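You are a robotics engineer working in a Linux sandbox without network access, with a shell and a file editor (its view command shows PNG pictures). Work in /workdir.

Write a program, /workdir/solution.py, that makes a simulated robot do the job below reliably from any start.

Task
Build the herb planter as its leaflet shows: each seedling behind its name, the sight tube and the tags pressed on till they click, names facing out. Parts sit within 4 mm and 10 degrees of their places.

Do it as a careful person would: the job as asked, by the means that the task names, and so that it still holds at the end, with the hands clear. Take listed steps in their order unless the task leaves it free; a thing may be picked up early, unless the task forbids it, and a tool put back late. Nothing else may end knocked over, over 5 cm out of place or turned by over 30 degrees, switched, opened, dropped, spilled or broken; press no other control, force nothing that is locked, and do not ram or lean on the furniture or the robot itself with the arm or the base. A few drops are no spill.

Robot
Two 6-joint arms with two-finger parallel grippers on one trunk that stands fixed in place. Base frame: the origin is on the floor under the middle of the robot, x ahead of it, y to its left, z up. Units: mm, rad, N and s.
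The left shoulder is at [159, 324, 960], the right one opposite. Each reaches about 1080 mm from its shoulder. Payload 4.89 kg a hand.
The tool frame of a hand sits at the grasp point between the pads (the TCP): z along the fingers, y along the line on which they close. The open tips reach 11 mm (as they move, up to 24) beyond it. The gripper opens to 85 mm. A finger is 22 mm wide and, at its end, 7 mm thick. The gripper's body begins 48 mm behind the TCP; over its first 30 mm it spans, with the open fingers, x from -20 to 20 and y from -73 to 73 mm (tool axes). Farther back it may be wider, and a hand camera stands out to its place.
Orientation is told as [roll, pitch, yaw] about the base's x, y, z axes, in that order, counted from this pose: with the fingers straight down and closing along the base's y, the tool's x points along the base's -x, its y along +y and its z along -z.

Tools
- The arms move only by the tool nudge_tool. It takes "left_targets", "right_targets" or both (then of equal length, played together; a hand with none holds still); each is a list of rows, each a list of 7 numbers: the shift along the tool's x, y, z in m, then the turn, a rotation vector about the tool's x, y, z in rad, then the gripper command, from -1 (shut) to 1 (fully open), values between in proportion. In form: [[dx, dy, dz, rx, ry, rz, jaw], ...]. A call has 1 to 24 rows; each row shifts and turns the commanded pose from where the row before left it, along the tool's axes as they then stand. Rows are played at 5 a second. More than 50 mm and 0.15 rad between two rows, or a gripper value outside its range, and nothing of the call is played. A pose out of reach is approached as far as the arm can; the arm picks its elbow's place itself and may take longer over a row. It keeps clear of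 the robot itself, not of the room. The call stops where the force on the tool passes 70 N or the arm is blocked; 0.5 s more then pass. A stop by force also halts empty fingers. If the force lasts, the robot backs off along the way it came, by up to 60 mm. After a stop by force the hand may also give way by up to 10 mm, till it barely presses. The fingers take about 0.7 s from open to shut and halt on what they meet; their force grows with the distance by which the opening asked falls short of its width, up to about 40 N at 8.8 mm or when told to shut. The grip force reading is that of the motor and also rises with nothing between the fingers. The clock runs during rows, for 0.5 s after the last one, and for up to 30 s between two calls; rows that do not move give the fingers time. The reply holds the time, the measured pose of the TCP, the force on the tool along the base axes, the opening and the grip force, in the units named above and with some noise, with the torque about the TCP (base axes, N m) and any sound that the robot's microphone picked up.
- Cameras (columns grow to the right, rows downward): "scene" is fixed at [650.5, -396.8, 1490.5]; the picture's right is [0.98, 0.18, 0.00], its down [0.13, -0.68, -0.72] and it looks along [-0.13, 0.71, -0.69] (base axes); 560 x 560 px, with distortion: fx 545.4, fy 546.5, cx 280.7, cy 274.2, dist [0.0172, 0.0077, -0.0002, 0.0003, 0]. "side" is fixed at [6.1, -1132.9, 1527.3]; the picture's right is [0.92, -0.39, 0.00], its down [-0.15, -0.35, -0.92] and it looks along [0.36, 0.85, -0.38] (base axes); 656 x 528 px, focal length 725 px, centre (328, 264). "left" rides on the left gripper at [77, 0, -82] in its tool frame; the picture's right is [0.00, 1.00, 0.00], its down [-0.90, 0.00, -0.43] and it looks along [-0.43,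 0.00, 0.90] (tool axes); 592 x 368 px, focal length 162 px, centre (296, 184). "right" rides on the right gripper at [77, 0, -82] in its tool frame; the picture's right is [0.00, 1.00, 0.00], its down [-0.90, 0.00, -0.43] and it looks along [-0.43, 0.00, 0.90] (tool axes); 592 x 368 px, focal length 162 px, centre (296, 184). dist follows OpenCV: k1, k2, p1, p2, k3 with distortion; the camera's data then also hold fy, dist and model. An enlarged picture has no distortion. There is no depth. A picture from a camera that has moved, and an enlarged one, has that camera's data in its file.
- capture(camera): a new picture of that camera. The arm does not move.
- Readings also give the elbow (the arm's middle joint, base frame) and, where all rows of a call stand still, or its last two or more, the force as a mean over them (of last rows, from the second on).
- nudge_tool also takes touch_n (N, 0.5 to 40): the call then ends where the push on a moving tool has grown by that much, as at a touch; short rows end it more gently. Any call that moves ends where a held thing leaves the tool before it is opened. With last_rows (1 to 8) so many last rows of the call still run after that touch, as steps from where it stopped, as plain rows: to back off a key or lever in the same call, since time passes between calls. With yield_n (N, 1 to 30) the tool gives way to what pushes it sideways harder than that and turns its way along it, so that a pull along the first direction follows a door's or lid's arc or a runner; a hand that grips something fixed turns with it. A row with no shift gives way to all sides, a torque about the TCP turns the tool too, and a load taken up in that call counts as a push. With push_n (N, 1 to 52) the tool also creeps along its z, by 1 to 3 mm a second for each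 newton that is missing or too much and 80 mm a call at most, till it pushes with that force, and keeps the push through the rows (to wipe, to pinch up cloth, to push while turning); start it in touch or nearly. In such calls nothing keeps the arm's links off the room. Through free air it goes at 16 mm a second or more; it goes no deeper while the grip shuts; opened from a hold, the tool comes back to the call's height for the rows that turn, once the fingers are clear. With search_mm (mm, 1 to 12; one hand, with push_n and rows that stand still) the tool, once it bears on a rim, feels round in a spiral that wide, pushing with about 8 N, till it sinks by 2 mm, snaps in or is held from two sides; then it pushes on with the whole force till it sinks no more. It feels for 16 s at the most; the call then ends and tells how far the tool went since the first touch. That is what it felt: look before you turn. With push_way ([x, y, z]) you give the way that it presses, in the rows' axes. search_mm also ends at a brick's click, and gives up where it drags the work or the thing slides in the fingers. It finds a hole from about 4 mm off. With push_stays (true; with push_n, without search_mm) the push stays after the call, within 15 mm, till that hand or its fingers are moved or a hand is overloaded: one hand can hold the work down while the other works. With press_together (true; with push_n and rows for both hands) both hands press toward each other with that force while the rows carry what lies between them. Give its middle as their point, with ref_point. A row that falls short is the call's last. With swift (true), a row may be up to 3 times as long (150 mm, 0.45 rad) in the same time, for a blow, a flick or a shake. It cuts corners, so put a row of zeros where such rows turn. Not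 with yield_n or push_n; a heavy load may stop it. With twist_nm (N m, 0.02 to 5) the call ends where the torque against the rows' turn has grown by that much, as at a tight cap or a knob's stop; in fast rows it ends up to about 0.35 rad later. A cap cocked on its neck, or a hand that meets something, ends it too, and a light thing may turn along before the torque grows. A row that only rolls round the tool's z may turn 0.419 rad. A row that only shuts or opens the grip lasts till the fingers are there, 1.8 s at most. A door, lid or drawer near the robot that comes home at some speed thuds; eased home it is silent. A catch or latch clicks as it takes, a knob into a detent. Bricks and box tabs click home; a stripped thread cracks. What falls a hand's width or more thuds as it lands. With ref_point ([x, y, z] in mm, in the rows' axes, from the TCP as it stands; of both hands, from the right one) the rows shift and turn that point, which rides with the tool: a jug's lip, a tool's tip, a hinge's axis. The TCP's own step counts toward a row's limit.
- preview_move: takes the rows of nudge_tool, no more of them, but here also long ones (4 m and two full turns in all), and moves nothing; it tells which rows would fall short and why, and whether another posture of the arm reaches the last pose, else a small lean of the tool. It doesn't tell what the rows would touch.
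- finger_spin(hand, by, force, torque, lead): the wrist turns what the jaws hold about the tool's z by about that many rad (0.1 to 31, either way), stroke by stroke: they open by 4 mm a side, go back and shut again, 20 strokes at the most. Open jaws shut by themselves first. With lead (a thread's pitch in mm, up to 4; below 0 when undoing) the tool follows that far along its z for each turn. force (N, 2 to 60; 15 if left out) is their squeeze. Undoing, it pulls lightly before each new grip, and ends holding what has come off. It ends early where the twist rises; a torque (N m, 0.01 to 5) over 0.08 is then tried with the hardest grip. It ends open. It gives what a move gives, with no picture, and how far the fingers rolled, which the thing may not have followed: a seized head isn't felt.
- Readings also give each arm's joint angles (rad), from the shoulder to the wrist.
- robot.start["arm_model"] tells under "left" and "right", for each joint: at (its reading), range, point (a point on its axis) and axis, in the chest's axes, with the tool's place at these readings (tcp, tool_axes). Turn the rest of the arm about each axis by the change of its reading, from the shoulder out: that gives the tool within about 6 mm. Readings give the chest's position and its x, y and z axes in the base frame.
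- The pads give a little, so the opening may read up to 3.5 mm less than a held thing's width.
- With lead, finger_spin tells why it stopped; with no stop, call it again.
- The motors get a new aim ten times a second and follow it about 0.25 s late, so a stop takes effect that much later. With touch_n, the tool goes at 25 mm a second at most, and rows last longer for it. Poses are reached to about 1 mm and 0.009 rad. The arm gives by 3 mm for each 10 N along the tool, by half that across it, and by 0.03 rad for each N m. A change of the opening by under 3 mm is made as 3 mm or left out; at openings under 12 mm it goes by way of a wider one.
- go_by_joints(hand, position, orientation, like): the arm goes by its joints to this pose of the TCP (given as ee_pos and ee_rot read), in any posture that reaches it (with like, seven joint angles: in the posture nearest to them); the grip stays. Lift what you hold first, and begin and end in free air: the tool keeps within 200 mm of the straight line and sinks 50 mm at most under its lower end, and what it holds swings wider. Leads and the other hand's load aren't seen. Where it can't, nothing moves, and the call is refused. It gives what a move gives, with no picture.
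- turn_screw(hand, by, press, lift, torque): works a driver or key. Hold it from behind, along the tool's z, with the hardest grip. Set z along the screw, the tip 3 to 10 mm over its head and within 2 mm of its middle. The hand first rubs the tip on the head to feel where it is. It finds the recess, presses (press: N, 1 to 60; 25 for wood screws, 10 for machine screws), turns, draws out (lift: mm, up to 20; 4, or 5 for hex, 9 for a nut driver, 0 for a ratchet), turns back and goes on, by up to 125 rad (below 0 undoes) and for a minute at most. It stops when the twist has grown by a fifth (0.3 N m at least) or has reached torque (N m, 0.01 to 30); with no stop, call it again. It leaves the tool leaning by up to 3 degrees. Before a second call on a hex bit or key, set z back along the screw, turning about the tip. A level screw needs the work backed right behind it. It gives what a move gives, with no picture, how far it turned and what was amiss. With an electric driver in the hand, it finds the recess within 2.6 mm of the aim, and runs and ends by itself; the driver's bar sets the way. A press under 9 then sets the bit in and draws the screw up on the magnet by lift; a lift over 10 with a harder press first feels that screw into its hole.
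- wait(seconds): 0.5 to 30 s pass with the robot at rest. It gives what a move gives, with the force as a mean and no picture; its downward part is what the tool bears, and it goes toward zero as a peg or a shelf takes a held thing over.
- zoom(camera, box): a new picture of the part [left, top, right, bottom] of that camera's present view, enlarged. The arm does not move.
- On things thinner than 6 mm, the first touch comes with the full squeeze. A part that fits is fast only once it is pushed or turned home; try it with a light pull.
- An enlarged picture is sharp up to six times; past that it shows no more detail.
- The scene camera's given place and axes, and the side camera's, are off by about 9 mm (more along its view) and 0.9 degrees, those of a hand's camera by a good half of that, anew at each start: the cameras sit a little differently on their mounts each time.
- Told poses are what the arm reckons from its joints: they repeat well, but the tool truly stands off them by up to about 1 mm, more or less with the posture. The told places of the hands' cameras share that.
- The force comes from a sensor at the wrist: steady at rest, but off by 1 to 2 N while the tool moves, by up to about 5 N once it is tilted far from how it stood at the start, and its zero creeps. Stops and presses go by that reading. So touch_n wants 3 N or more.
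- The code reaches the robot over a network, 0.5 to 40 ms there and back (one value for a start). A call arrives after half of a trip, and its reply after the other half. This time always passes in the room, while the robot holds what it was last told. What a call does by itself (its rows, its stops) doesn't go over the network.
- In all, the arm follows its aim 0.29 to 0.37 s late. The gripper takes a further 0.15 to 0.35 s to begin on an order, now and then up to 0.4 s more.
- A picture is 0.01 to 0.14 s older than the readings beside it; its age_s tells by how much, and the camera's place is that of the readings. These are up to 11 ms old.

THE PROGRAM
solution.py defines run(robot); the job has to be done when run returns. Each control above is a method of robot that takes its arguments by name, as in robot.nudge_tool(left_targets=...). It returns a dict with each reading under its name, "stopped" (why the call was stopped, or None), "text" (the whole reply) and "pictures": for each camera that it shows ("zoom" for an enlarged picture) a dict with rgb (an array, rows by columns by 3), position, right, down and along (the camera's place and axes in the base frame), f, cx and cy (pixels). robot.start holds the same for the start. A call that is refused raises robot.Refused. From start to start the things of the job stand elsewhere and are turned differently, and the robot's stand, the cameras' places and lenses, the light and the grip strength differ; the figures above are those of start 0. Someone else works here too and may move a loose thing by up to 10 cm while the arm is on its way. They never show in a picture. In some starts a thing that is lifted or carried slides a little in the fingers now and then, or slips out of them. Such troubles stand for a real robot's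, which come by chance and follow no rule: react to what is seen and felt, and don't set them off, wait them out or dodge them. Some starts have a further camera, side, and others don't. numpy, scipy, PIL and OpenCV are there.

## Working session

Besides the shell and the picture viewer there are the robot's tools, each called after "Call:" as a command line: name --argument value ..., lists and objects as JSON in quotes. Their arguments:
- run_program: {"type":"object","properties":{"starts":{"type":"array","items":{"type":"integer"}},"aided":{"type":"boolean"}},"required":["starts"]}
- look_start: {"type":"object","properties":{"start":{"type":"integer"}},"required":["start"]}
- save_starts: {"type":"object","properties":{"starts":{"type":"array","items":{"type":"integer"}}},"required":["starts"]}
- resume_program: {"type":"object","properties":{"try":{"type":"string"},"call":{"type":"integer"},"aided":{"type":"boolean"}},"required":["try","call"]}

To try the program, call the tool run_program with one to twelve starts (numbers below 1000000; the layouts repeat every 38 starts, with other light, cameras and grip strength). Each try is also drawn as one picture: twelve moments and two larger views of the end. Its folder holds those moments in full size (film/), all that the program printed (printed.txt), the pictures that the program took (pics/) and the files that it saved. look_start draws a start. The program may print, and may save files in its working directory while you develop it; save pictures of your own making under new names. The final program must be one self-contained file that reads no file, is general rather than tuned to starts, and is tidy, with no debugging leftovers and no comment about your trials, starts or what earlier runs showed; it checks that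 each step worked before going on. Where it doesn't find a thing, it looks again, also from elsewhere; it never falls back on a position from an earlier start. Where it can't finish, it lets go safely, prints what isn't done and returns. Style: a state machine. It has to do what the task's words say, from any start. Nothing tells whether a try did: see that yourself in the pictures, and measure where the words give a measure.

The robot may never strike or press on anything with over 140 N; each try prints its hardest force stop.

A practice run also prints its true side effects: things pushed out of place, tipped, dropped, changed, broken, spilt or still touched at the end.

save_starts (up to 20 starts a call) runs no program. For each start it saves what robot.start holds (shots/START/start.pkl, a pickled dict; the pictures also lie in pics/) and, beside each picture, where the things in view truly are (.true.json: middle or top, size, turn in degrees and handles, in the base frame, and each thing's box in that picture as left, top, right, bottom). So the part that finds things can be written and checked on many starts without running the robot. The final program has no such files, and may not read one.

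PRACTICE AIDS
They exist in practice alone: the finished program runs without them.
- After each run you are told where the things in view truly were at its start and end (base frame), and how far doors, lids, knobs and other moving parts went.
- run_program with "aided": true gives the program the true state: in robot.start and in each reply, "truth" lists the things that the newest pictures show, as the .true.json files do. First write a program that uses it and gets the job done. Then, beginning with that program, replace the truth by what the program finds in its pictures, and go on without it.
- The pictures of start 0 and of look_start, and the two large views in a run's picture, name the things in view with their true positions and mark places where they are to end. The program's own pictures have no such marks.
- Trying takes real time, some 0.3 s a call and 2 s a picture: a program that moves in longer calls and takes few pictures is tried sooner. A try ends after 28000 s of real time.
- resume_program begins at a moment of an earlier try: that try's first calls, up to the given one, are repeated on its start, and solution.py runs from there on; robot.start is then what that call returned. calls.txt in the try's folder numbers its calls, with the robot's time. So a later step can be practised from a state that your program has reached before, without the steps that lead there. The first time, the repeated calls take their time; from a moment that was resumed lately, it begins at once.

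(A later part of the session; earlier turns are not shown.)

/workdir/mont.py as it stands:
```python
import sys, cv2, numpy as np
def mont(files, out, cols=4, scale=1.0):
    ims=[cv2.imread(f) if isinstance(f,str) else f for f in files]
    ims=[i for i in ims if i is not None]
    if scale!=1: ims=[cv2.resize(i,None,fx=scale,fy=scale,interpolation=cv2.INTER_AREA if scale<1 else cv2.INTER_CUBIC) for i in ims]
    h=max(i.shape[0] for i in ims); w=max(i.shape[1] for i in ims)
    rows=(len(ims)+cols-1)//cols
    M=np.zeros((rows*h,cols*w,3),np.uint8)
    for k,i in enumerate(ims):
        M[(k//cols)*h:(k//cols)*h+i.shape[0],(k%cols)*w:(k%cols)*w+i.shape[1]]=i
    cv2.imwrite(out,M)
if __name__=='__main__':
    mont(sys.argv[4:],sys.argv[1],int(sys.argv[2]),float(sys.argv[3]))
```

```bash
cd /workdir && ls && wc src/*.py && cat src/a_geom.py src/b_kit.py
```

```text
base.py
dims.pkl
dims.py
mont.py
pics
plotc.py
rect.py
runs
shots
solution.py
src
start0
stats.pkl
stats.py
t_survey.py
v
   86   299  2411 src/a_geom.py
  113   698  5379 src/b_kit.py
  298  1900 15422 src/c_vision.py
  204  1334 10255 src/d_survey.py
  701  4231 33467 total
import itertools

import cv2
import numpy as np
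from scipy import ndimage
from scipy.spatial.transform import Rotation

# ------------------------------------------------------------------ geometry
# Lengths are in mm and angles in rad. A pose is a 4 x 4 matrix.

rad = np.radians


def shift(x=0.0, y=0.0, z=0.0):
    pose = np.eye(4)
    pose[:3, 3] = x, y, z
    return pose


def spin(x=0.0, y=0.0, z=0.0):
    """The pose that turns by the rotation vector (x, y, z)."""
    pose = np.eye(4)
    pose[:3, :3] = cv2.Rodrigues(np.array([x, y, z], float))[0]
    return pose


def inverse(pose):
    back = np.eye(4)
    back[:3, :3] = pose[:3, :3].T
    back[:3, 3] = -pose[:3, 3] @ pose[:3, :3]
    return back


def apply(pose, points):
    return np.asarray(points, float) @ pose[:3, :3].T + pose[:3, 3]


def heading(vector):
    return float(np.arctan2(vector[1], vector[0]))


def wrap(angle):
    return (angle + np.pi) % (2 * np.pi) - np.pi


def rotation_vector(pose):
    return Rotation.from_matrix(pose[:3, :3]).as_rotvec()


def angle_between(a, b):
    return float(np.arccos(np.clip(np.dot(a, b), -1, 1)))


def circle(radius, z, x=0.0, count=48):
    a = np.linspace(0, 2 * np.pi, count, endpoint=False)
    return np.stack([x + radius * np.cos(a), radius * np.sin(a), np.full(count, float(z))], 1)


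class Round:
    """A convex solid of revolution, given by the (radius, z) corners of its profile."""

    def __init__(self, colour, *profile, x=0.0):
        self.colour, self.x = colour, x
        self.vertices = np.vstack([circle(r, z, x) for r, z in profile])
        self.radius = max(r for r, _ in profile)
        self.low, self.high = profile[0][1], profile[-1][1]

    def distance(self, p):
        side = np.hypot(p[:, 0] - self.x, p[:, 1]) - self.radius
        end = np.maximum(self.low - p[:, 2], p[:, 2] - self.high)
        return np.minimum(np.maximum(side, end), 0) + np.hypot(np.maximum(side, 0), np.maximum(end, 0))


class Block:
    """A box, given by its ranges along x, y and z."""

    def __init__(self, colour, *ranges):
        self.colour = colour
        self.vertices = np.array(list(itertools.product(*ranges)), float)
        self.middle, self.half = np.mean(ranges, 1), np.ptp(ranges, axis=1) / 2

    def distance(self, p):
        d = np.abs(p - self.middle) - self.half
        return np.minimum(d.max(1), 0) + np.linalg.norm(np.maximum(d, 0), axis=1)


# ------------------------------------------------------------------- the kit
# A part's frame lies in the middle of its foot, with z up. On the trough and the
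# deck x points to the float's end; the shelf and the names are on the -y side.

STATIONS = (-94.0, -28.0, 38.0)     # pegs and holes along the trough
GAUGE = 102.0                       # the float's ring and the deck's bushing
SHELF_PEGS = -55.3
HERBS = ("basil", "coriander", "chive")
TAGS = ("purple tag", "green tag", "yellow tag")


class Shape:
    """What a kind of part looks like and how it can rest on the table."""

    def __init__(self, pieces, rims=(), holes=(), lying=(), round_=True):
        self.pieces = pieces        # convex solids; those with no colour only hide things
        self.rims = rims            # edges on upper faces, as closed rows of corners
        self.holes = np.array(holes, float).reshape(-1, 3)
        self.lying = [rad(a) for a in lying]
        self.round = round_
        self.solid = np.vstack([p.vertices for p in pieces if p.colour])
        self.middle = np.array([0, 0, self.solid[:, 2].max() / 2])
        corners = np.vstack([p.vertices for p in pieces])
        self.extent = np.linalg.norm(corners - self.middle, axis=1).max()
        self.colour = next(p.colour for p in pieces if p.colour)

    def resting(self, x, y, level, yaw=0.0, tip=0.0):
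        """The pose with the middle over (x, y), tipped about its x, lying on that level."""
        pose = shift(x, y) @ spin(z=yaw) @ spin(x=tip) @ shift(*-self.middle)
        return shift(z=level - apply(pose, self.solid)[:, 2].min()) @ pose


def make_shapes():
    opening = np.array([(-131.5, -31.5, 63.5), (131.5, -31.5, 63.5), (131.5, 31.5, 63.5), (-131.5, 31.5, 63.5)])
    seedling = Shape([Round("dark", (15.5, 0), (17.8, 11), (17.8, 55)), Round(None, (8, 55), (22, 72), (22, 102))],
                     lying=[90])
    shapes = {
        "trough": Shape([Block("teal", (-134.7, 134.7), (-34.7, 34.7), (0, 63.5)),
                         Block("teal", (-122.1, 65.8), (-67.8, -34.7), (0, 8))], rims=[opening], round_=False),
        "deck": Shape([Block("wood", (-130.9, 130.9), (-30.9, 30.9), (0, 13.3)),
                       Round(None, (8.5, 13.3), (8.5, 22.3), x=GAUGE)],
                      rims=[circle(22.4, 13.3, x) for x in STATIONS] + [circle(8.5, 22.3, GAUGE), circle(5.3, 22.3, GAUGE)],
                      holes=[(x, 0, 5) for x in STATIONS], round_=False),
        "wick": Shape([Round("dark", (10.9, 0), (10.9, 24.9))], rims=[circle(4.4, 24.9)], lying=[90]),
        "float": Shape([Round("red", (3.3, 20.3), (3.3, 84.5)), Round("white", (13, 0), (13, 20.3))], lying=[90, 98.5]),
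        "tube": Shape([Round("dark", (13.4, 0), (13.4, 9.3)), Round("dark", (12.2, 40.4), (12.2, 45.8))], lying=[91.7]),
        "pot": Shape([Round("clay", (20.8, 0), (22.5, 39.1)), Round("clay", (25.9, 39.1), (25.9, 49.7))],
                     rims=[circle(18.65, 49.7)], lying=[82.6]),
    }
    shapes.update({herb: seedling for herb in HERBS})
    for tag in TAGS:
        colour = tag.split()[0]
        shapes[tag] = Shape([Round(colour, (9.5, 0), (9.5, 14.2)), Block(colour, (-24.5, 24.5), (-2.3, 2.3), (14.5, 33.8))],
                            lying=[108], round_=False)
    return shapes


SHAPES = make_shapes()
KIT = {"wick": 3, "float": 1, "deck": 1, "tube": 1, "pot": 3, **{kind: 1 for kind in HERBS + TAGS}}


class Part:
    def __init__(self, kind, pose, score=1.0):
        self.kind, self.shape, self.pose, self.score = kind, SHAPES[kind], pose, score

    @property
    def middle(self):
        return apply(self.pose, self.shape.middle)

    @property
    def upright(self):
        return self.pose[2, 2] > 0.9

    def distance(self, points):
        local = apply(inverse(self.pose), points)
        return np.min([piece.distance(local) for piece in self.shape.pieces], 0)


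# ------------------------------------------------------------------ the hand

TOOL_DOWN = np.diag([-1.0, 1.0, -1.0, 1.0])
CAMERA_IN_TOOL = np.array([[0, -0.9024, -0.431, 77], [1, 0, 0, 0], [0, -0.431, 0.9024, -82], [0, 0, 0, 1]])
CAMERA_SIZE = np.array([592.0, 368.0])
CAMERA_FOCUS = 161.6
FULL_OPENING = 85.0


def tip_reach(opening):
    """How far the fingertips reach beyond the TCP; they swing on links."""
    return np.sqrt(57.5 ** 2 - (opening / 2 - 5.7) ** 2) - 33.2


def finger_links(opening):
    """The bars of one finger as (y, z) of both ends, half thickness and half width."""
    y, tip = opening / 2, tip_reach(opening)
    knuckle = np.interp(opening, (0, 36, 60, 85), (56.6, 62, 64, 63.7)), np.interp(opening, (0, 85), (-63, -89))
    return [((y + 3.5, tip - 3.5), (y + 3.5, tip - 36), 3.5, 11),
            ((y + 10, tip - 10), (y + 10, tip - 40), 3.5, 7),
            ((y + 8.5, tip - 45), (y + 27, tip - 51), 6, 14),
            ((y + 27, tip - 51), knuckle, 6, 14),
            ((y + 8.5, tip - 45), (13.3, -79), 6, 19.5)]


def hand_solids(opening):
    """Convex pieces of the fingers and the palm in the tool's frame."""
    solids = [Block(None, (-20, 20), (-30, 30), (-75, -48)).vertices]
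    for *ends, thick, wide in finger_links(opening):
        bar = np.array([(x, y + dy, z + dz) for y, z in ends for x in (-wide, wide)
                        for dy in (-thick, thick) for dz in (-thick, thick)])
        solids += [bar, bar * (1, -1, 1)]
    return solids
```

```bash
cd /workdir && cat src/c_vision.py src/d_survey.py t_survey.py
```

```text
# -------------------------------------------------------------------- seeing

def ramp(value, zero, one):
    return np.clip((value - zero) / (one - zero), 0, 1)


# How much a pixel looks like a colour, from log(R/G), log(B/G) and the log of its
# brightness, all taken relative to the table top.
COLOURS = {
    "teal": lambda r, b, l: ramp(r, -0.03, -0.12) * ramp(b, -0.42, -0.28) * ramp(b, 0.6, 0.4),
    "green": lambda r, b, l: ramp(r, -0.04, -0.16) * ramp(b, -0.2, -0.36),
    "blue": lambda r, b, l: ramp(r, -0.05, -0.2) * ramp(b, 0.3, 0.5),
    "wood": lambda r, b, l: ramp(b, -0.16, -0.28) * ramp(b, -0.72, -0.58) * ramp(r, 0.03, 0.1) * ramp(r, 0.55, 0.42)
    * ramp(l, -1.7, -1.2),
    "yellow": lambda r, b, l: ramp(b, -0.48, -0.64) * ramp(r, -0.12, 0) * ramp(r, 0.5, 0.38) * ramp(l, -1.7, -1.3),
    "purple": lambda r, b, l: ramp(r, 0.13, 0.27) * ramp(b, 0.04, 0.18) * ramp(l, -2.4, -1.9),
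    "clay": lambda r, b, l: ramp(r, 0.38, 0.58) * ramp(b, 0.05, -0.2),
    "red": lambda r, b, l: ramp(r, 0.35, 0.7) * ramp(b + 0.1 * r, -0.36, -0.22) * ramp(b, 0.25, 0.1),
    "dark": lambda r, b, l: ramp(l, -0.7, -1.25) * ramp(r, -0.16, -0.02) * ramp(r, 0.55, 0.38),
    "pale": lambda r, b, l: ramp(np.abs(r - 0.04), 0.2, 0.12) * ramp(np.abs(b), 0.27, 0.17) * ramp(l, -1.2, -0.85),
}


def sample(image, pixels):
    """Bilinear samples of an image at an array of (column, row) places."""
    flat = pixels.reshape(-1, 2).astype(np.float32)
    padded = np.vstack([flat, np.zeros((-len(flat) % 512, 2), np.float32)]).reshape(-1, 512, 2)
    values = cv2.remap(image, padded, None, cv2.INTER_LINEAR, borderMode=cv2.BORDER_REPLICATE)
    return values.reshape(-1, *image.shape[2:])[:len(flat)].reshape(pixels.shape[:-1] + image.shape[2:])


class Camera:
    """What is learnt about the hand camera: its place on the mount and its colour cast."""

    def __init__(self):
        self.mount = np.eye(4)
        self.white = np.ones(3)


class View:
    """One picture of the hand camera."""

    def __init__(self, picture, camera, opening):
        self.camera, self.opening = camera, opening
        self.rgb = cv2.GaussianBlur(picture["rgb"].astype(np.float32), (0, 0), 0.7)
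        self.size = np.array(self.rgb.shape[1::-1])
        self.focus, self.centre = picture["f"], np.array([picture["cx"], picture["cy"]]) - 0.5
        self.told = shift(*picture["position"])
        axes = np.stack([picture["right"], picture["down"], picture["along"]], 1)
        self.told[:3, :3] = Rotation.from_matrix(axes).as_matrix()
        self.tool = self.told @ inverse(CAMERA_IN_TOOL)
        self.tints, self.fingers = {}, None

    @property
    def pose(self):
        return self.told @ self.camera.mount

    def project(self, points):
        """The pixels of points and how many pixels a millimetre takes there."""
        local = apply(inverse(self.pose), points)
        scale = self.focus / np.maximum(local[..., 2], 5.0)
        return local[..., :2] * scale[..., None] + self.centre, scale

    def ground(self, pixels, level):
        """Where the rays of pixels meet a level."""
        pose = self.pose
        rays = np.c_[(pixels - self.centre) / self.focus, np.ones(len(pixels))] @ pose[:3, :3].T
        return pose[:3, 3] + rays * ((level - pose[2, 3]) / np.minimum(rays[:, 2:], -1e-3))

    def tint(self, colour):
        if colour not in self.tints:
            rgb = (cv2.GaussianBlur(self.rgb, (0, 0), 0.5) / self.camera.white + 0.04).astype(np.float32)
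            log = np.log(rgb)
            self.tints[colour] = COLOURS[colour](log[..., 0] - log[..., 1], log[..., 2] - log[..., 1], np.log(rgb.mean(2)))
        return self.tints[colour]

    def cover(self, solids, grow=0.0):
        """A mask of convex solids, each given by its vertices, grown by some millimetres."""
        mask = np.zeros(self.rgb.shape[:2], np.uint8)
        for vertices in solids:
            pixels, scale = self.project(vertices)
            if scale.min() < self.focus / 6:
                hull = cv2.convexHull(np.round(np.clip(pixels, -9000, 9000)).astype(np.int32))
                cv2.fillConvexPoly(mask, hull, 1)
                if grow:
                    cv2.polylines(mask, [hull], True, 1, int(np.clip(2 * grow * scale.min(), 1, 60)))
        return mask

    def shows(self, pixels, hidden=None):
        """Which pixels lie in the picture, clear of the fingers and of a further mask."""
        if self.fingers is None:
            self.fingers = self.cover([apply(self.tool, solid) for solid in hand_solids(self.opening)], 1.0)
        mask = self.fingers if hidden is None else self.fingers | hidden
        inside = ((pixels > 3) & (pixels < self.size - 4)).all(-1)
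        index = np.clip(np.round(pixels), 0, self.size - 1).astype(int)
        return inside & (mask[index[..., 1], index[..., 0]] == 0)

    def hidden_by(self, others, part):
        """The mask of the other parts that stand between the camera and a part."""
        eye = self.pose[:3, 3]
        solids = []
        for other in others:
            if other is not part:
                for piece in other.shape.pieces:
                    vertices = apply(other.pose, piece.vertices)
                    spot = vertices.mean(0)
                    nearest = apply(part.pose, np.clip(apply(inverse(part.pose), spot),
                                                       part.shape.solid.min(0), part.shape.solid.max(0)))
                    if other.kind in ("trough", "deck"):
                        ray = part.middle + np.linspace(0.05, 0.6, 12)[:, None] * (eye - part.middle)
                        if piece.distance(apply(inverse(other.pose), ray)).min() > part.shape.extent / 3 \
                                or vertices[:, 2].max() < part.middle[2]:
                            continue
                    elif np.linalg.norm(spot - eye) > np.linalg.norm(nearest - eye) + 5:
                        continue
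                    solids.append(vertices)
        return self.cover(solids, 1.0)


def trace(view, vertices, pose, spacing):
    """Points along the outline of a convex solid, in its own frame, and their outward normals in the picture."""
    pixels, scale = view.project(apply(pose, vertices))
    start = cv2.convexHull(pixels.astype(np.float32), returnPoints=False)[:, 0]
    end = np.roll(start, -1)
    sides = pixels[end] - pixels[start]
    lengths = np.maximum(np.linalg.norm(sides, axis=1), 1e-9)
    way = np.r_[0, np.cumsum(lengths)]
    marks = np.linspace(0, way[-1], int(np.clip(way[-1] / max(spacing * scale.mean(), 2), 8, 300)), endpoint=False)
    side = np.searchsorted(way, marks, "right") - 1
    share = ((marks - way[side]) / lengths[side])[:, None]
    normals = sides[side][:, ::-1] * (1, -1) / lengths[side][:, None]
    return vertices[start[side]] * (1 - share) + vertices[end[side]] * share, normals


def outlines(view, shape, pose, spacing, rims=False):
    """The visible edges of a shape, as a list of (points, normals, colour inside or None)."""
    edges = []
    eye = apply(inverse(pose), view.pose[:3, 3])
    sources = [(piece, piece.vertices) for piece in shape.pieces if piece.colour]
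    if rims:
        sources += [(None, rim) for rim in shape.rims if eye[2] > rim[0, 2] + 20]
    for piece, vertices in sources:
        points, normals = trace(view, vertices, pose, spacing)
        keep = np.ones(len(points), bool)
        pixels = view.project(apply(pose, points))[0]
        for other in shape.pieces:
            in_front = np.linalg.norm(other.vertices.mean(0) - eye) < np.linalg.norm(vertices.mean(0) - eye)
            if piece and other is not piece and (other.colour == piece.colour or in_front):
                hull = cv2.convexHull(view.project(apply(pose, other.vertices))[0].astype(np.float32))[:, 0]
                sides = np.roll(hull, -1, 0) - hull
                offsets = pixels[:, None] - hull
                depth = (sides[:, 0] * offsets[..., 1] - sides[:, 1] * offsets[..., 0])
                keep &= (depth / np.maximum(np.linalg.norm(sides, axis=1), 1e-9)).min(1) < -1.5
        if keep.any():
            colour = piece.colour if piece and piece.colour in COLOURS else None
            edges.append((points[keep], normals[keep], colour))
    return edges


def match(view, shape, pose, offsets, slack, hidden=None):
    """How well the shape's outline borders its colour when shifted by each offset; nan where it isn't in view."""
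    total, seen, count = np.zeros(len(offsets)), np.zeros(len(offsets)), 0
    for points, normals, colour in outlines(view, shape, pose, max(3.0, shape.extent / 12)):
        if colour:
            pixels, scale = view.project(apply(pose, points) + offsets[:, None])
            step = normals * np.maximum(slack * scale, 1.5)[..., None]
            inner = normals * np.maximum(min(slack, 2.2) * scale, 1.5)[..., None] if shape.extent < 100 else step
            visible = view.shows(pixels + step, hidden) & view.shows(pixels - inner, hidden)
            tint = view.tint(colour)
            total += ((sample(tint, pixels - inner) - sample(tint, pixels + step)) * visible).sum(1)
            seen += visible.sum(1)
            count += len(points)
    score = total / np.maximum(seen, 1)
    if len(shape.holes):
        pixels = view.project(apply(pose, shape.holes) + offsets[:, None])[0]
        score -= (sample(view.tint(shape.colour), pixels) * view.shows(pixels)).mean(1) / 2
    return np.where(seen > max(0.4 * count, 6), score, np.nan)


def grid(radius, step):
    line = np.arange(-round(radius / step), round(radius / step) + 1) * step
    return np.array([(x, y, 0.0) for x in line for y in line])


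def search(views, shape, poses, offsets, slack, hidden=None):
    """The best of some poses, each tried at all offsets, and its score: the mean of its best views."""
    best = (-1.0, poses[0])
    for pose in poses:
        scores = np.array([match(view, shape, pose, offsets, slack, hidden) for view in views])
        ranked = -np.sort(-scores, 0)[:3]
        count = np.isfinite(ranked).sum(0)
        doubt = np.where(count < min(2, len(views)), 0.15, 0.0)
        score = np.nansum(ranked, 0) / np.maximum(count, 1) - doubt
        index = score.argmax()
        if score[index] > best[0]:
            best = (score[index], shift(*offsets[index]) @ pose)
    return best


def find_edges(view, part, reach, hidden):
    """Pairs each outline point with the clearest edge within reach mm across it."""
    found = []
    for points, normals, colour in outlines(view, part.shape, part.pose, min(2.5, part.shape.extent / 25), reach <= 1.5):
        pixels, scale = view.project(apply(part.pose, points))
        margin = normals * (0.6 * scale[:, None] + 1)
        keep = view.shows(pixels + margin, hidden) & view.shows(pixels - margin, hidden)
        if keep.sum() < 3 or (colour is None and reach > 1.5):
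            continue
        points, normals, pixels, scale = points[keep], normals[keep], pixels[keep], scale[keep]
        half = int(np.clip(2 * reach * np.median(scale), 3, 90))
        steps = np.arange(-half - 6, half + 7) / 2
        line = pixels[:, None] + normals[:, None] * steps[:, None]
        profile = sample(view.rgb, line) / view.camera.white
        slope = np.linalg.norm(profile[:, 8:-4] - profile[:, 4:-8], axis=2)
        if colour:
            tint = sample(view.tint(colour), line)
            border = np.clip(tint[:, :-12] - tint[:, 12:], 0.02, 1) * view.shows(line[:, 6:-6], hidden)
        else:
            border = np.full(slope.shape, 0.5)
        peak = np.zeros(slope.shape, bool)
        peak[:, 1:-1] = (slope[:, 1:-1] >= slope[:, :-2]) & (slope[:, 1:-1] > slope[:, 2:])
        merit = np.sqrt(slope) * border * peak
        rows, index = np.arange(len(points)), np.clip(merit.argmax(1), 1, slope.shape[1] - 2)
        before, top, after = (slope[rows, index + k] for k in (-1, 0, 1))
        fine = np.clip((before - after) / (2 * np.minimum(before - 2 * top + after, -1e-6)), -0.5, 0.5)
        targets = pixels + normals * (steps[6:-6][index] + fine / 2)[:, None]
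        weights = ramp(top, 0.015, 0.08) * ramp(border[rows, index], 0.05, 0.5) * (merit.max(1) > 0)
        found.append((points, normals, targets, weights, np.full(len(points), colour is not None)))
    return [np.concatenate(column) for column in zip(*found)]


def fit(views, parts, place, spread, reaches, others=()):
    """Fits outlines to edges. place(x) sets the poses from the unknowns x, whose likely sizes are spread.

    Returns x and the share of the coloured outline that lies on an edge in the end."""
    spread = np.asarray(spread, float)
    x, share = np.zeros(len(spread)), 0.0
    place(x)
    hidden = {(view, part): view.hidden_by(others, part) for view in views for part in parts}
    for reach in reaches:
        pairs = [(view, part, find_edges(view, part, reach, mask)) for (view, part), mask in hidden.items()]
        pairs = [pair for pair in pairs if pair[2]]
        if not pairs:
            return x, 0.0
        weights, coloured = (np.concatenate([edges[k] for _, _, edges in pairs]) for k in (3, 4))

        def errors(values):
            place(values)
            rows = []
            for view, part, (points, normals, targets, _, _) in pairs:
                pixels, scale = view.project(apply(part.pose, points))
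                rows.append(((pixels - targets) * normals).sum(1) / scale)
            return np.concatenate(rows)

        error = errors(x)
        slopes = np.stack([(errors(x + 1e-3 * spread * e) - error) / 1e-3 for e in np.eye(len(x))], 1)
        change = np.zeros(len(x))
        for width in reach * np.array([1.0, 0.6, 0.4, 0.25, 0.25]):
            trust = 0.5 * weights / (1 + ((error + slopes @ change) / width) ** 2) ** 2
            weighted = slopes.T * trust
            change = -np.linalg.solve(weighted @ slopes + np.eye(len(x)), weighted @ error + x / spread)
        x = x + change * spread
        share = float(((np.abs(errors(x)) < 0.7) & (weights > 0.3))[coloured].mean()) if coloured.any() else 0.0
    return x, share


def turn_about(part, pose, dx, dy, dz=0.0, yaw=0.0):
    """A pose shifted in the base frame and turned about the upright through the part's middle."""
    middle = apply(pose, part.shape.middle)
    return shift(*(middle + (dx, dy, dz))) @ spin(z=yaw) @ shift(*-middle) @ pose


def refine(views, part, others=(), reaches=(3, 2, 1.2, 1.0), rise=0.01):
    """Fits a resting part's place and heading, and its height if it may rise; returns the share of outline found."""
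    start = part.pose

    def place(x):
        part.pose = turn_about(part, start, *x)

    turns = not (part.shape.round and part.upright)
    return fit(views, [part], place, (10, 10, rise, 0.3 if turns else 1e-6), reaches, others)[1]


def calibrate(views, camera, parts, level):
    """Finds the camera's place on its mount and the table's height from views of the same parts."""
    starts = [part.pose for part in parts]

    def place(x):
        camera.mount = shift(*x[:3]) @ spin(*x[3:6])
        for k, (part, start) in enumerate(zip(parts, starts)):
            dx, dy, yaw = x[7 + 3 * k:10 + 3 * k]
            part.pose = turn_about(part, start, dx, dy, x[6], yaw)

    spread = [6] * 3 + [0.015] * 3 + [3] + [20, 20, 0.1] * len(parts)
    x, share = fit(views, parts, place, spread, (20, 14, 9, 6, 4, 2.5, 1.5, 1.2, 1.0, 1.0), parts)
    return level + x[6], share


# ------------------------------------------------------------- the work place

class Room:
    """The table, the wall beside it and the leaflet on its stand."""

    def __init__(self, front, left, level):
        self.front, self.left, self.level = front, left, level
        self.clutter = np.zeros((0, 3))     # points on things that are no part of the kit

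    @property
    def leaflet(self):
        """The frame in the middle of the leaflet's lower edge: x up the sheet, z toward the reader."""
        return shift(self.front + 387, self.left - 312, self.level) @ spin(z=rad(-2)) @ spin(y=rad(-60))

    def distance(self, points):
        board = Block(None, (0, 330), (-212, 212), (-40, 0)).distance(apply(inverse(self.leaflet), points))
        return np.min([board, self.left + 50 - points[:, 1], self.front + 640 - points[:, 0]], 0)

    def holds(self, points, margin=0.0):
        """Which points lie over the kit's part of the table, off the leaflet."""
        points = np.atleast_2d(points)
        x, y = points[:, 0] - self.front, self.left - points[:, 1]
        under_leaflet = (x > 395 - margin) & (np.abs(y - 312) < 205 + margin)
        return (x > margin) & (x < 540 - margin) & (y > margin) & (y < 700 - margin) & ~under_leaflet


def plan_view(view, image, xs, ys, level):
    """An image as it lies on a level, rows along x and columns along y; nan where it isn't seen."""
    x, y = np.meshgrid(xs, ys, indexing="ij")
    pixels = view.project(np.stack([x, y, np.full(x.shape, level)], -1))[0]
    seen = view.shows(pixels)
    values = sample(image, pixels)
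    return np.where(seen if values.ndim == 2 else seen[..., None], values, np.nan)


def find_table(view, level):
    """The table's front and left edges from its wooden border; also sets the camera's white."""
    top = plan_view(view, view.rgb, np.arange(480, 700, 5), np.arange(-100, 500, 5), level)
    view.camera.white = np.nanpercentile(top.reshape(-1, 3), 65, axis=0)
    xs, ys = np.arange(200, 900, 2.0), np.arange(-200, 950, 2.0)
    wood = np.nan_to_num(plan_view(view, view.tint("wood"), xs, ys, level))
    pale = np.nan_to_num(plan_view(view, view.tint("pale"), xs, ys, level))
    ahead = (ys > -100) & (ys < 480)
    border, inside = wood[:, ahead].mean(1), pale[:, ahead].mean(1)
    rows = range(8, len(xs) - 130)
    merits = [border[i - 6:i].mean() + inside[i:i + 20].mean() - inside[i - 6:i].mean() for i in rows]
    row = rows[int(np.argmax(merits))]
    border = wood[row:row + 130].mean(0)
    columns = range(int(np.searchsorted(ys, 400)), len(ys) - 8)
    contrasts = [border[i:i + 5].mean() - border[i - 8:i - 1].mean() for i in columns]
    column = columns[int(np.argmax(contrasts))]
    if max(merits) < 0.9 or max(contrasts) < 0.15:
        return None
    return Room(xs[row] - 15, ys[column] + 14, level)


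def seeds(views, room, colour, height, size):
    """Places on the table where a patch of a colour, at least size mm thick, is seen."""
    places = []
    for view in views:
        scale = view.focus / (view.pose[2, 3] - room.level)
        mask = (view.tint(colour) > 0.5).astype(np.uint8)
        depth = cv2.distanceTransform(mask, cv2.DIST_L2, 3)
        window = int(12 * scale) * 2 + 1
        tops = (depth >= ndimage.maximum_filter(depth, window)) & (depth > size * scale / 2)
        pixels = np.argwhere(tops)[:, ::-1].astype(float)
        pixels = pixels[view.shows(pixels)]
        points = view.ground(pixels, room.level + height)
        places += list(points[room.holds(points, -10)])
    kept = []
    for place in places:
        if all(np.linalg.norm(place - other) > 12 for other in kept):
            kept.append(place)
    return kept


def find_board(views, room, kind):
    """The trough or the deck: the biggest patch of its colour, then its outline, either way round."""
    shape = SHAPES[kind]
    xs, ys = room.front + np.arange(18, 400, 3.0), room.left - np.arange(18, 690, 3.0)
    level = room.level + shape.middle[2]
    layers = np.nan_to_num([plan_view(view, view.tint(shape.colour), xs, ys, level) for view in views])
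    mask = ndimage.binary_closing(layers.max(0) > 0.5, iterations=2)
    mask = ndimage.binary_opening(ndimage.binary_fill_holes(mask), iterations=4)
    labels, count = ndimage.label(mask)
    if not count:
        return None
    cells = np.argwhere(labels == 1 + np.bincount(labels.ravel())[1:].argmax())
    points = np.c_[xs[cells[:, 0]], ys[cells[:, 1]]]
    x, y = points.mean(0)
    yaw = heading(np.linalg.svd(points - (x, y), full_matrices=False)[2][0])
    poses = [shape.resting(x, y, room.level, yaw + half + rad(a)) for half in (0, np.pi) for a in (-6, -3, 0, 3, 6)]
    score, pose = search(views, shape, poses, grid(32, 4), 5.0)
    return Part(kind, pose, score) if score > 0.35 else None


def attitudes(shape, place, level, lying):
    """The poses that a part may rest in at a place: standing, or on its side."""
    if not lying:
        return [shape.resting(*place[:2], level, yaw) for yaw in ([0] if shape.round else np.arange(12) * np.pi / 12)]
    return [shape.resting(*place[:2], level, yaw, tip) for yaw in np.arange(18) * np.pi / 9 for tip in shape.lying]


def locate(views, room, kind, place, lying, radius=21):
    """The best fitting part of a kind near a place."""
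    shape = SHAPES[kind]
    near = [view for view in views if view.shows(view.project(np.array([*place[:2], room.level + 15]))[0])]
    if not near:
        return None
    score, pose = search(near, shape, attitudes(shape, place, room.level, lying), grid(radius, 3), 2.5)
    if score < 0.25:
        return None
    part = Part(kind, pose)
    turns = (0,) if shape.round and not lying else (-8, -4, 0, 4, 8)
    poses = [turn_about(part, pose, 0, 0, 0, rad(a)) for a in turns]
    part.score, part.pose = search(near, shape, poses, grid(3, 1), 1.6)
    return part


def foliage(views, part):
    """How much purple leaf, green, and broad green leaf a seedling shows, as shares of its crown's outline."""
    shares = []
    for view in views:
        crown = apply(part.pose, np.vstack([circle(13, 72), circle(15, 98)]))
        pixels, scale = view.project(crown)
        if view.shows(pixels).mean() > 0.9:
            zone = view.cover([crown]) > 0
            green = (view.tint("green") > 0.5).astype(np.uint8)
            lit = green & (view.rgb[..., 1] > 0.5 * view.camera.white[1])
            shares.append([view.tint("purple")[zone].mean(), green[zone].mean(), lit[zone].mean()])
    return np.median(shares, 0) if shares else np.zeros(3)


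SEEDS = {"wick": (13, 10), "tube": (20, 4), "float": (50, 3), "pot": (35, 8), "seedling": (28, 12), "tag": (12, 3)}


def find_parts(views, room, wanted, fixed):
    """Looks for the wanted numbers of parts of each kind, off the fixed parts."""
    def candidates(kind, lying):
        family = "seedling" if kind in HERBS else kind.split()[-1]
        height, size = SEEDS[family]
        places = seeds(views, room, SHAPES[kind].colour, min(height, 15) if lying else height, size)
        places = [p for p in places if all(other.distance(p[None])[0] > 0 for other in fixed)]
        if lying:
            places = [p for p in places if all(other.score < 0.7 or other.distance(p[None])[0] > 3 for other in taken)]
        parts = [locate(views, room, kind, place, lying, 30 if family in ("seedling", "float", "pot") else 21)
                 for place in places]
        return [part for part in parts if part and part.score > 0.42 and room.holds(part.middle)[0]]

    def choose(pool):
        chosen, left = [], dict(counts)
        for part in sorted(pool, key=lambda p: -p.score):
            core = apply(part.pose, part.shape.solid * (0.6, 0.6, 1))
            if left[part.kind] and all(other.distance(core).min() > 0 and np.linalg.norm(other.middle - part.middle) > 20
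                                       for other in chosen + list(fixed)):
                chosen.append(part)
                left[part.kind] -= 1
        return chosen

    herbs = [herb for herb in HERBS if wanted.get(herb)]
    counts = {kind: count for kind, count in wanted.items() if count and kind not in HERBS and kind != "deck"}
    if herbs:
        counts[herbs[0]] = len(herbs)
    pool = [part for kind in counts for part in candidates(kind, False)]
    taken = choose(pool)
    for kind, count in counts.items():
        if sum(part.kind == kind and part.score > 0.7 for part in taken) < count or kind in TAGS + ("tube",):
            pool += candidates(kind, True)
    taken = choose(pool)
    for part in taken:
        refine(views, part, taken + list(fixed))
    name_seedlings(views, [part for part in taken if part.kind in HERBS], herbs)
    return taken


def name_seedlings(views, seedlings, herbs):
    """Basil is purple, coriander has broad light leaves and chives have thin dark ones."""
    merits = []
    for seedling in seedlings:
        purple, green, broad = foliage(views, seedling)
        merits.append({"basil": 2 * purple - green, "coriander": green / 2 + 2 * (broad - 0.2),
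                       "chive": green / 2 - 2 * (broad - 0.2)})
    names = max(itertools.permutations(herbs, len(seedlings)), key=lambda order: sum(m[h] for m, h in zip(merits, order)))
    for seedling, name in zip(seedlings, names):
        seedling.kind = name


def find_clutter(views, room, parts):
    """Points that look solid in every view and belong to no known part, such as the kit next door."""
    xs, ys = room.front + np.arange(0, 520, 4.0), room.left - np.arange(480, 860, 4.0)
    solid = [cv2.dilate(np.max([view.tint(c) for c in ("green", "blue", "red", "dark", "purple", "teal")], 0),
                        np.ones((3, 3))) for view in views]
    points = []
    for height in np.arange(8, 130, 8.0):
        layers = np.array([plan_view(view, image, xs, ys, room.level + height) for view, image in zip(views, solid)])
        seen = np.isfinite(layers).sum(0)
        cells = np.argwhere((seen >= 2) & ((layers > 0.4).sum(0) == seen))
        points.append(np.c_[xs[cells[:, 0]], ys[cells[:, 1]], np.full(len(cells), room.level + height)])
    points = np.vstack(points)
    for part in parts:
        points = points[part.distance(points) > 14]
    return points[room.distance(points) > 10]


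import glob,pickle,sys,time
for f in sorted(glob.glob('src/[a-d]_*.py')): exec(open(f).read())
from mont import mont
HE=pickle.load(open('stats.pkl','rb'))[1]
def draw(view,parts,room=None):
    im=np.ascontiguousarray(view.rgb[...,::-1].astype(np.uint8))
    for p in parts:
        for pts,n,c in outlines(view,p.shape,p.pose,1.5,True):
            for u in view.project(apply(p.pose,pts))[0]:
                if abs(u).max()<2000: cv2.circle(im,(int(round(u[0])),int(round(u[1]))),0,(255,0,255))
    if room:
        q=view.project(apply(room.leaflet,[(0,-212,0),(0,212,0),(330,212,0),(330,-212,0)]))[0];cv2.polylines(im,[q.astype(np.int32)],True,(255,255,0))
        q=view.project(np.array([(room.front,room.left-700,room.level),(room.front,room.left,room.level),(room.front+540,room.left,room.level)]))[0];cv2.polylines(im,[q.astype(np.int32)],False,(255,255,0))
    return im
if __name__=='__main__':
  ims=[]
  for d in sorted(glob.glob('runs/007_start*')):
    if len(sys.argv)>1 and d.split('start')[1] not in sys.argv[1:]: continue
    t0=time.time()
    S=pickle.load(open(d+'/shots.pkl','rb'));he,O=HE[d];cam=Camera()
    V=[View(s['pic'],cam,85) for s in S]
    room=find_table(V[0],740.)
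    tr=find_board(V[:1],room,'trough');dk=find_board(V[:1],room,'deck')
    room.level,share=calibrate(V[5:],cam,[tr,dk],740.)
    m=np.r_[cam.mount[:3,3],100*rotation_vector(cam.mount)]
    r2=find_table(V[0],room.level)
    print(d[9:],'room',room.front,room.left,r2.front,r2.left,'lvl %.1f share %.2f'%(room.level,share),'dhe',(m-he).round(1),'sc %.2f %.2f'%(tr.score,dk.score),cam.white.round())
    r2.level=room.level;room=r2
    parts=find_parts(V[1:5],room,KIT,[tr,dk]);s=''
    for k,T in O:
        kk=k+' tag' if k in('purple','green','yellow') else k
        c=[p for p in parts+[tr,dk] if p.kind==kk]
        if not c: s+=f' MISSING {k}';continue
        tm=apply(T,SHAPES[kk].middle);p=min(c,key=lambda p:np.linalg.norm(p.middle-tm))
        e=np.linalg.norm((p.middle-tm)[:2]);a=np.degrees(angle_between(p.pose[:3,2],T[:3,2]))
        if not p.shape.round: a=max(a,np.degrees(angle_between(p.pose[:3,0],T[:3,0])));a=min(a,180-a) if p.upright and 'tag' in kk else a
        s+=f' {k[:3]}:{p.score:.2f}/{e:.1f}'+(f'/{a:.0f}d' if a>2 else '')+('!!!' if e>3 or a>8 else '')
    print('   ',s,'t%.0f'%(time.time()-t0),[(p.kind[:3],foliage(V[1:5],p).round(2).tolist()) for p in parts if p.kind in HERBS])
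    ims+=[draw(V[i],parts+[tr,dk],room) for i in(0,3,4)]
  mont(ims[:12],'v/a.png',3)
```

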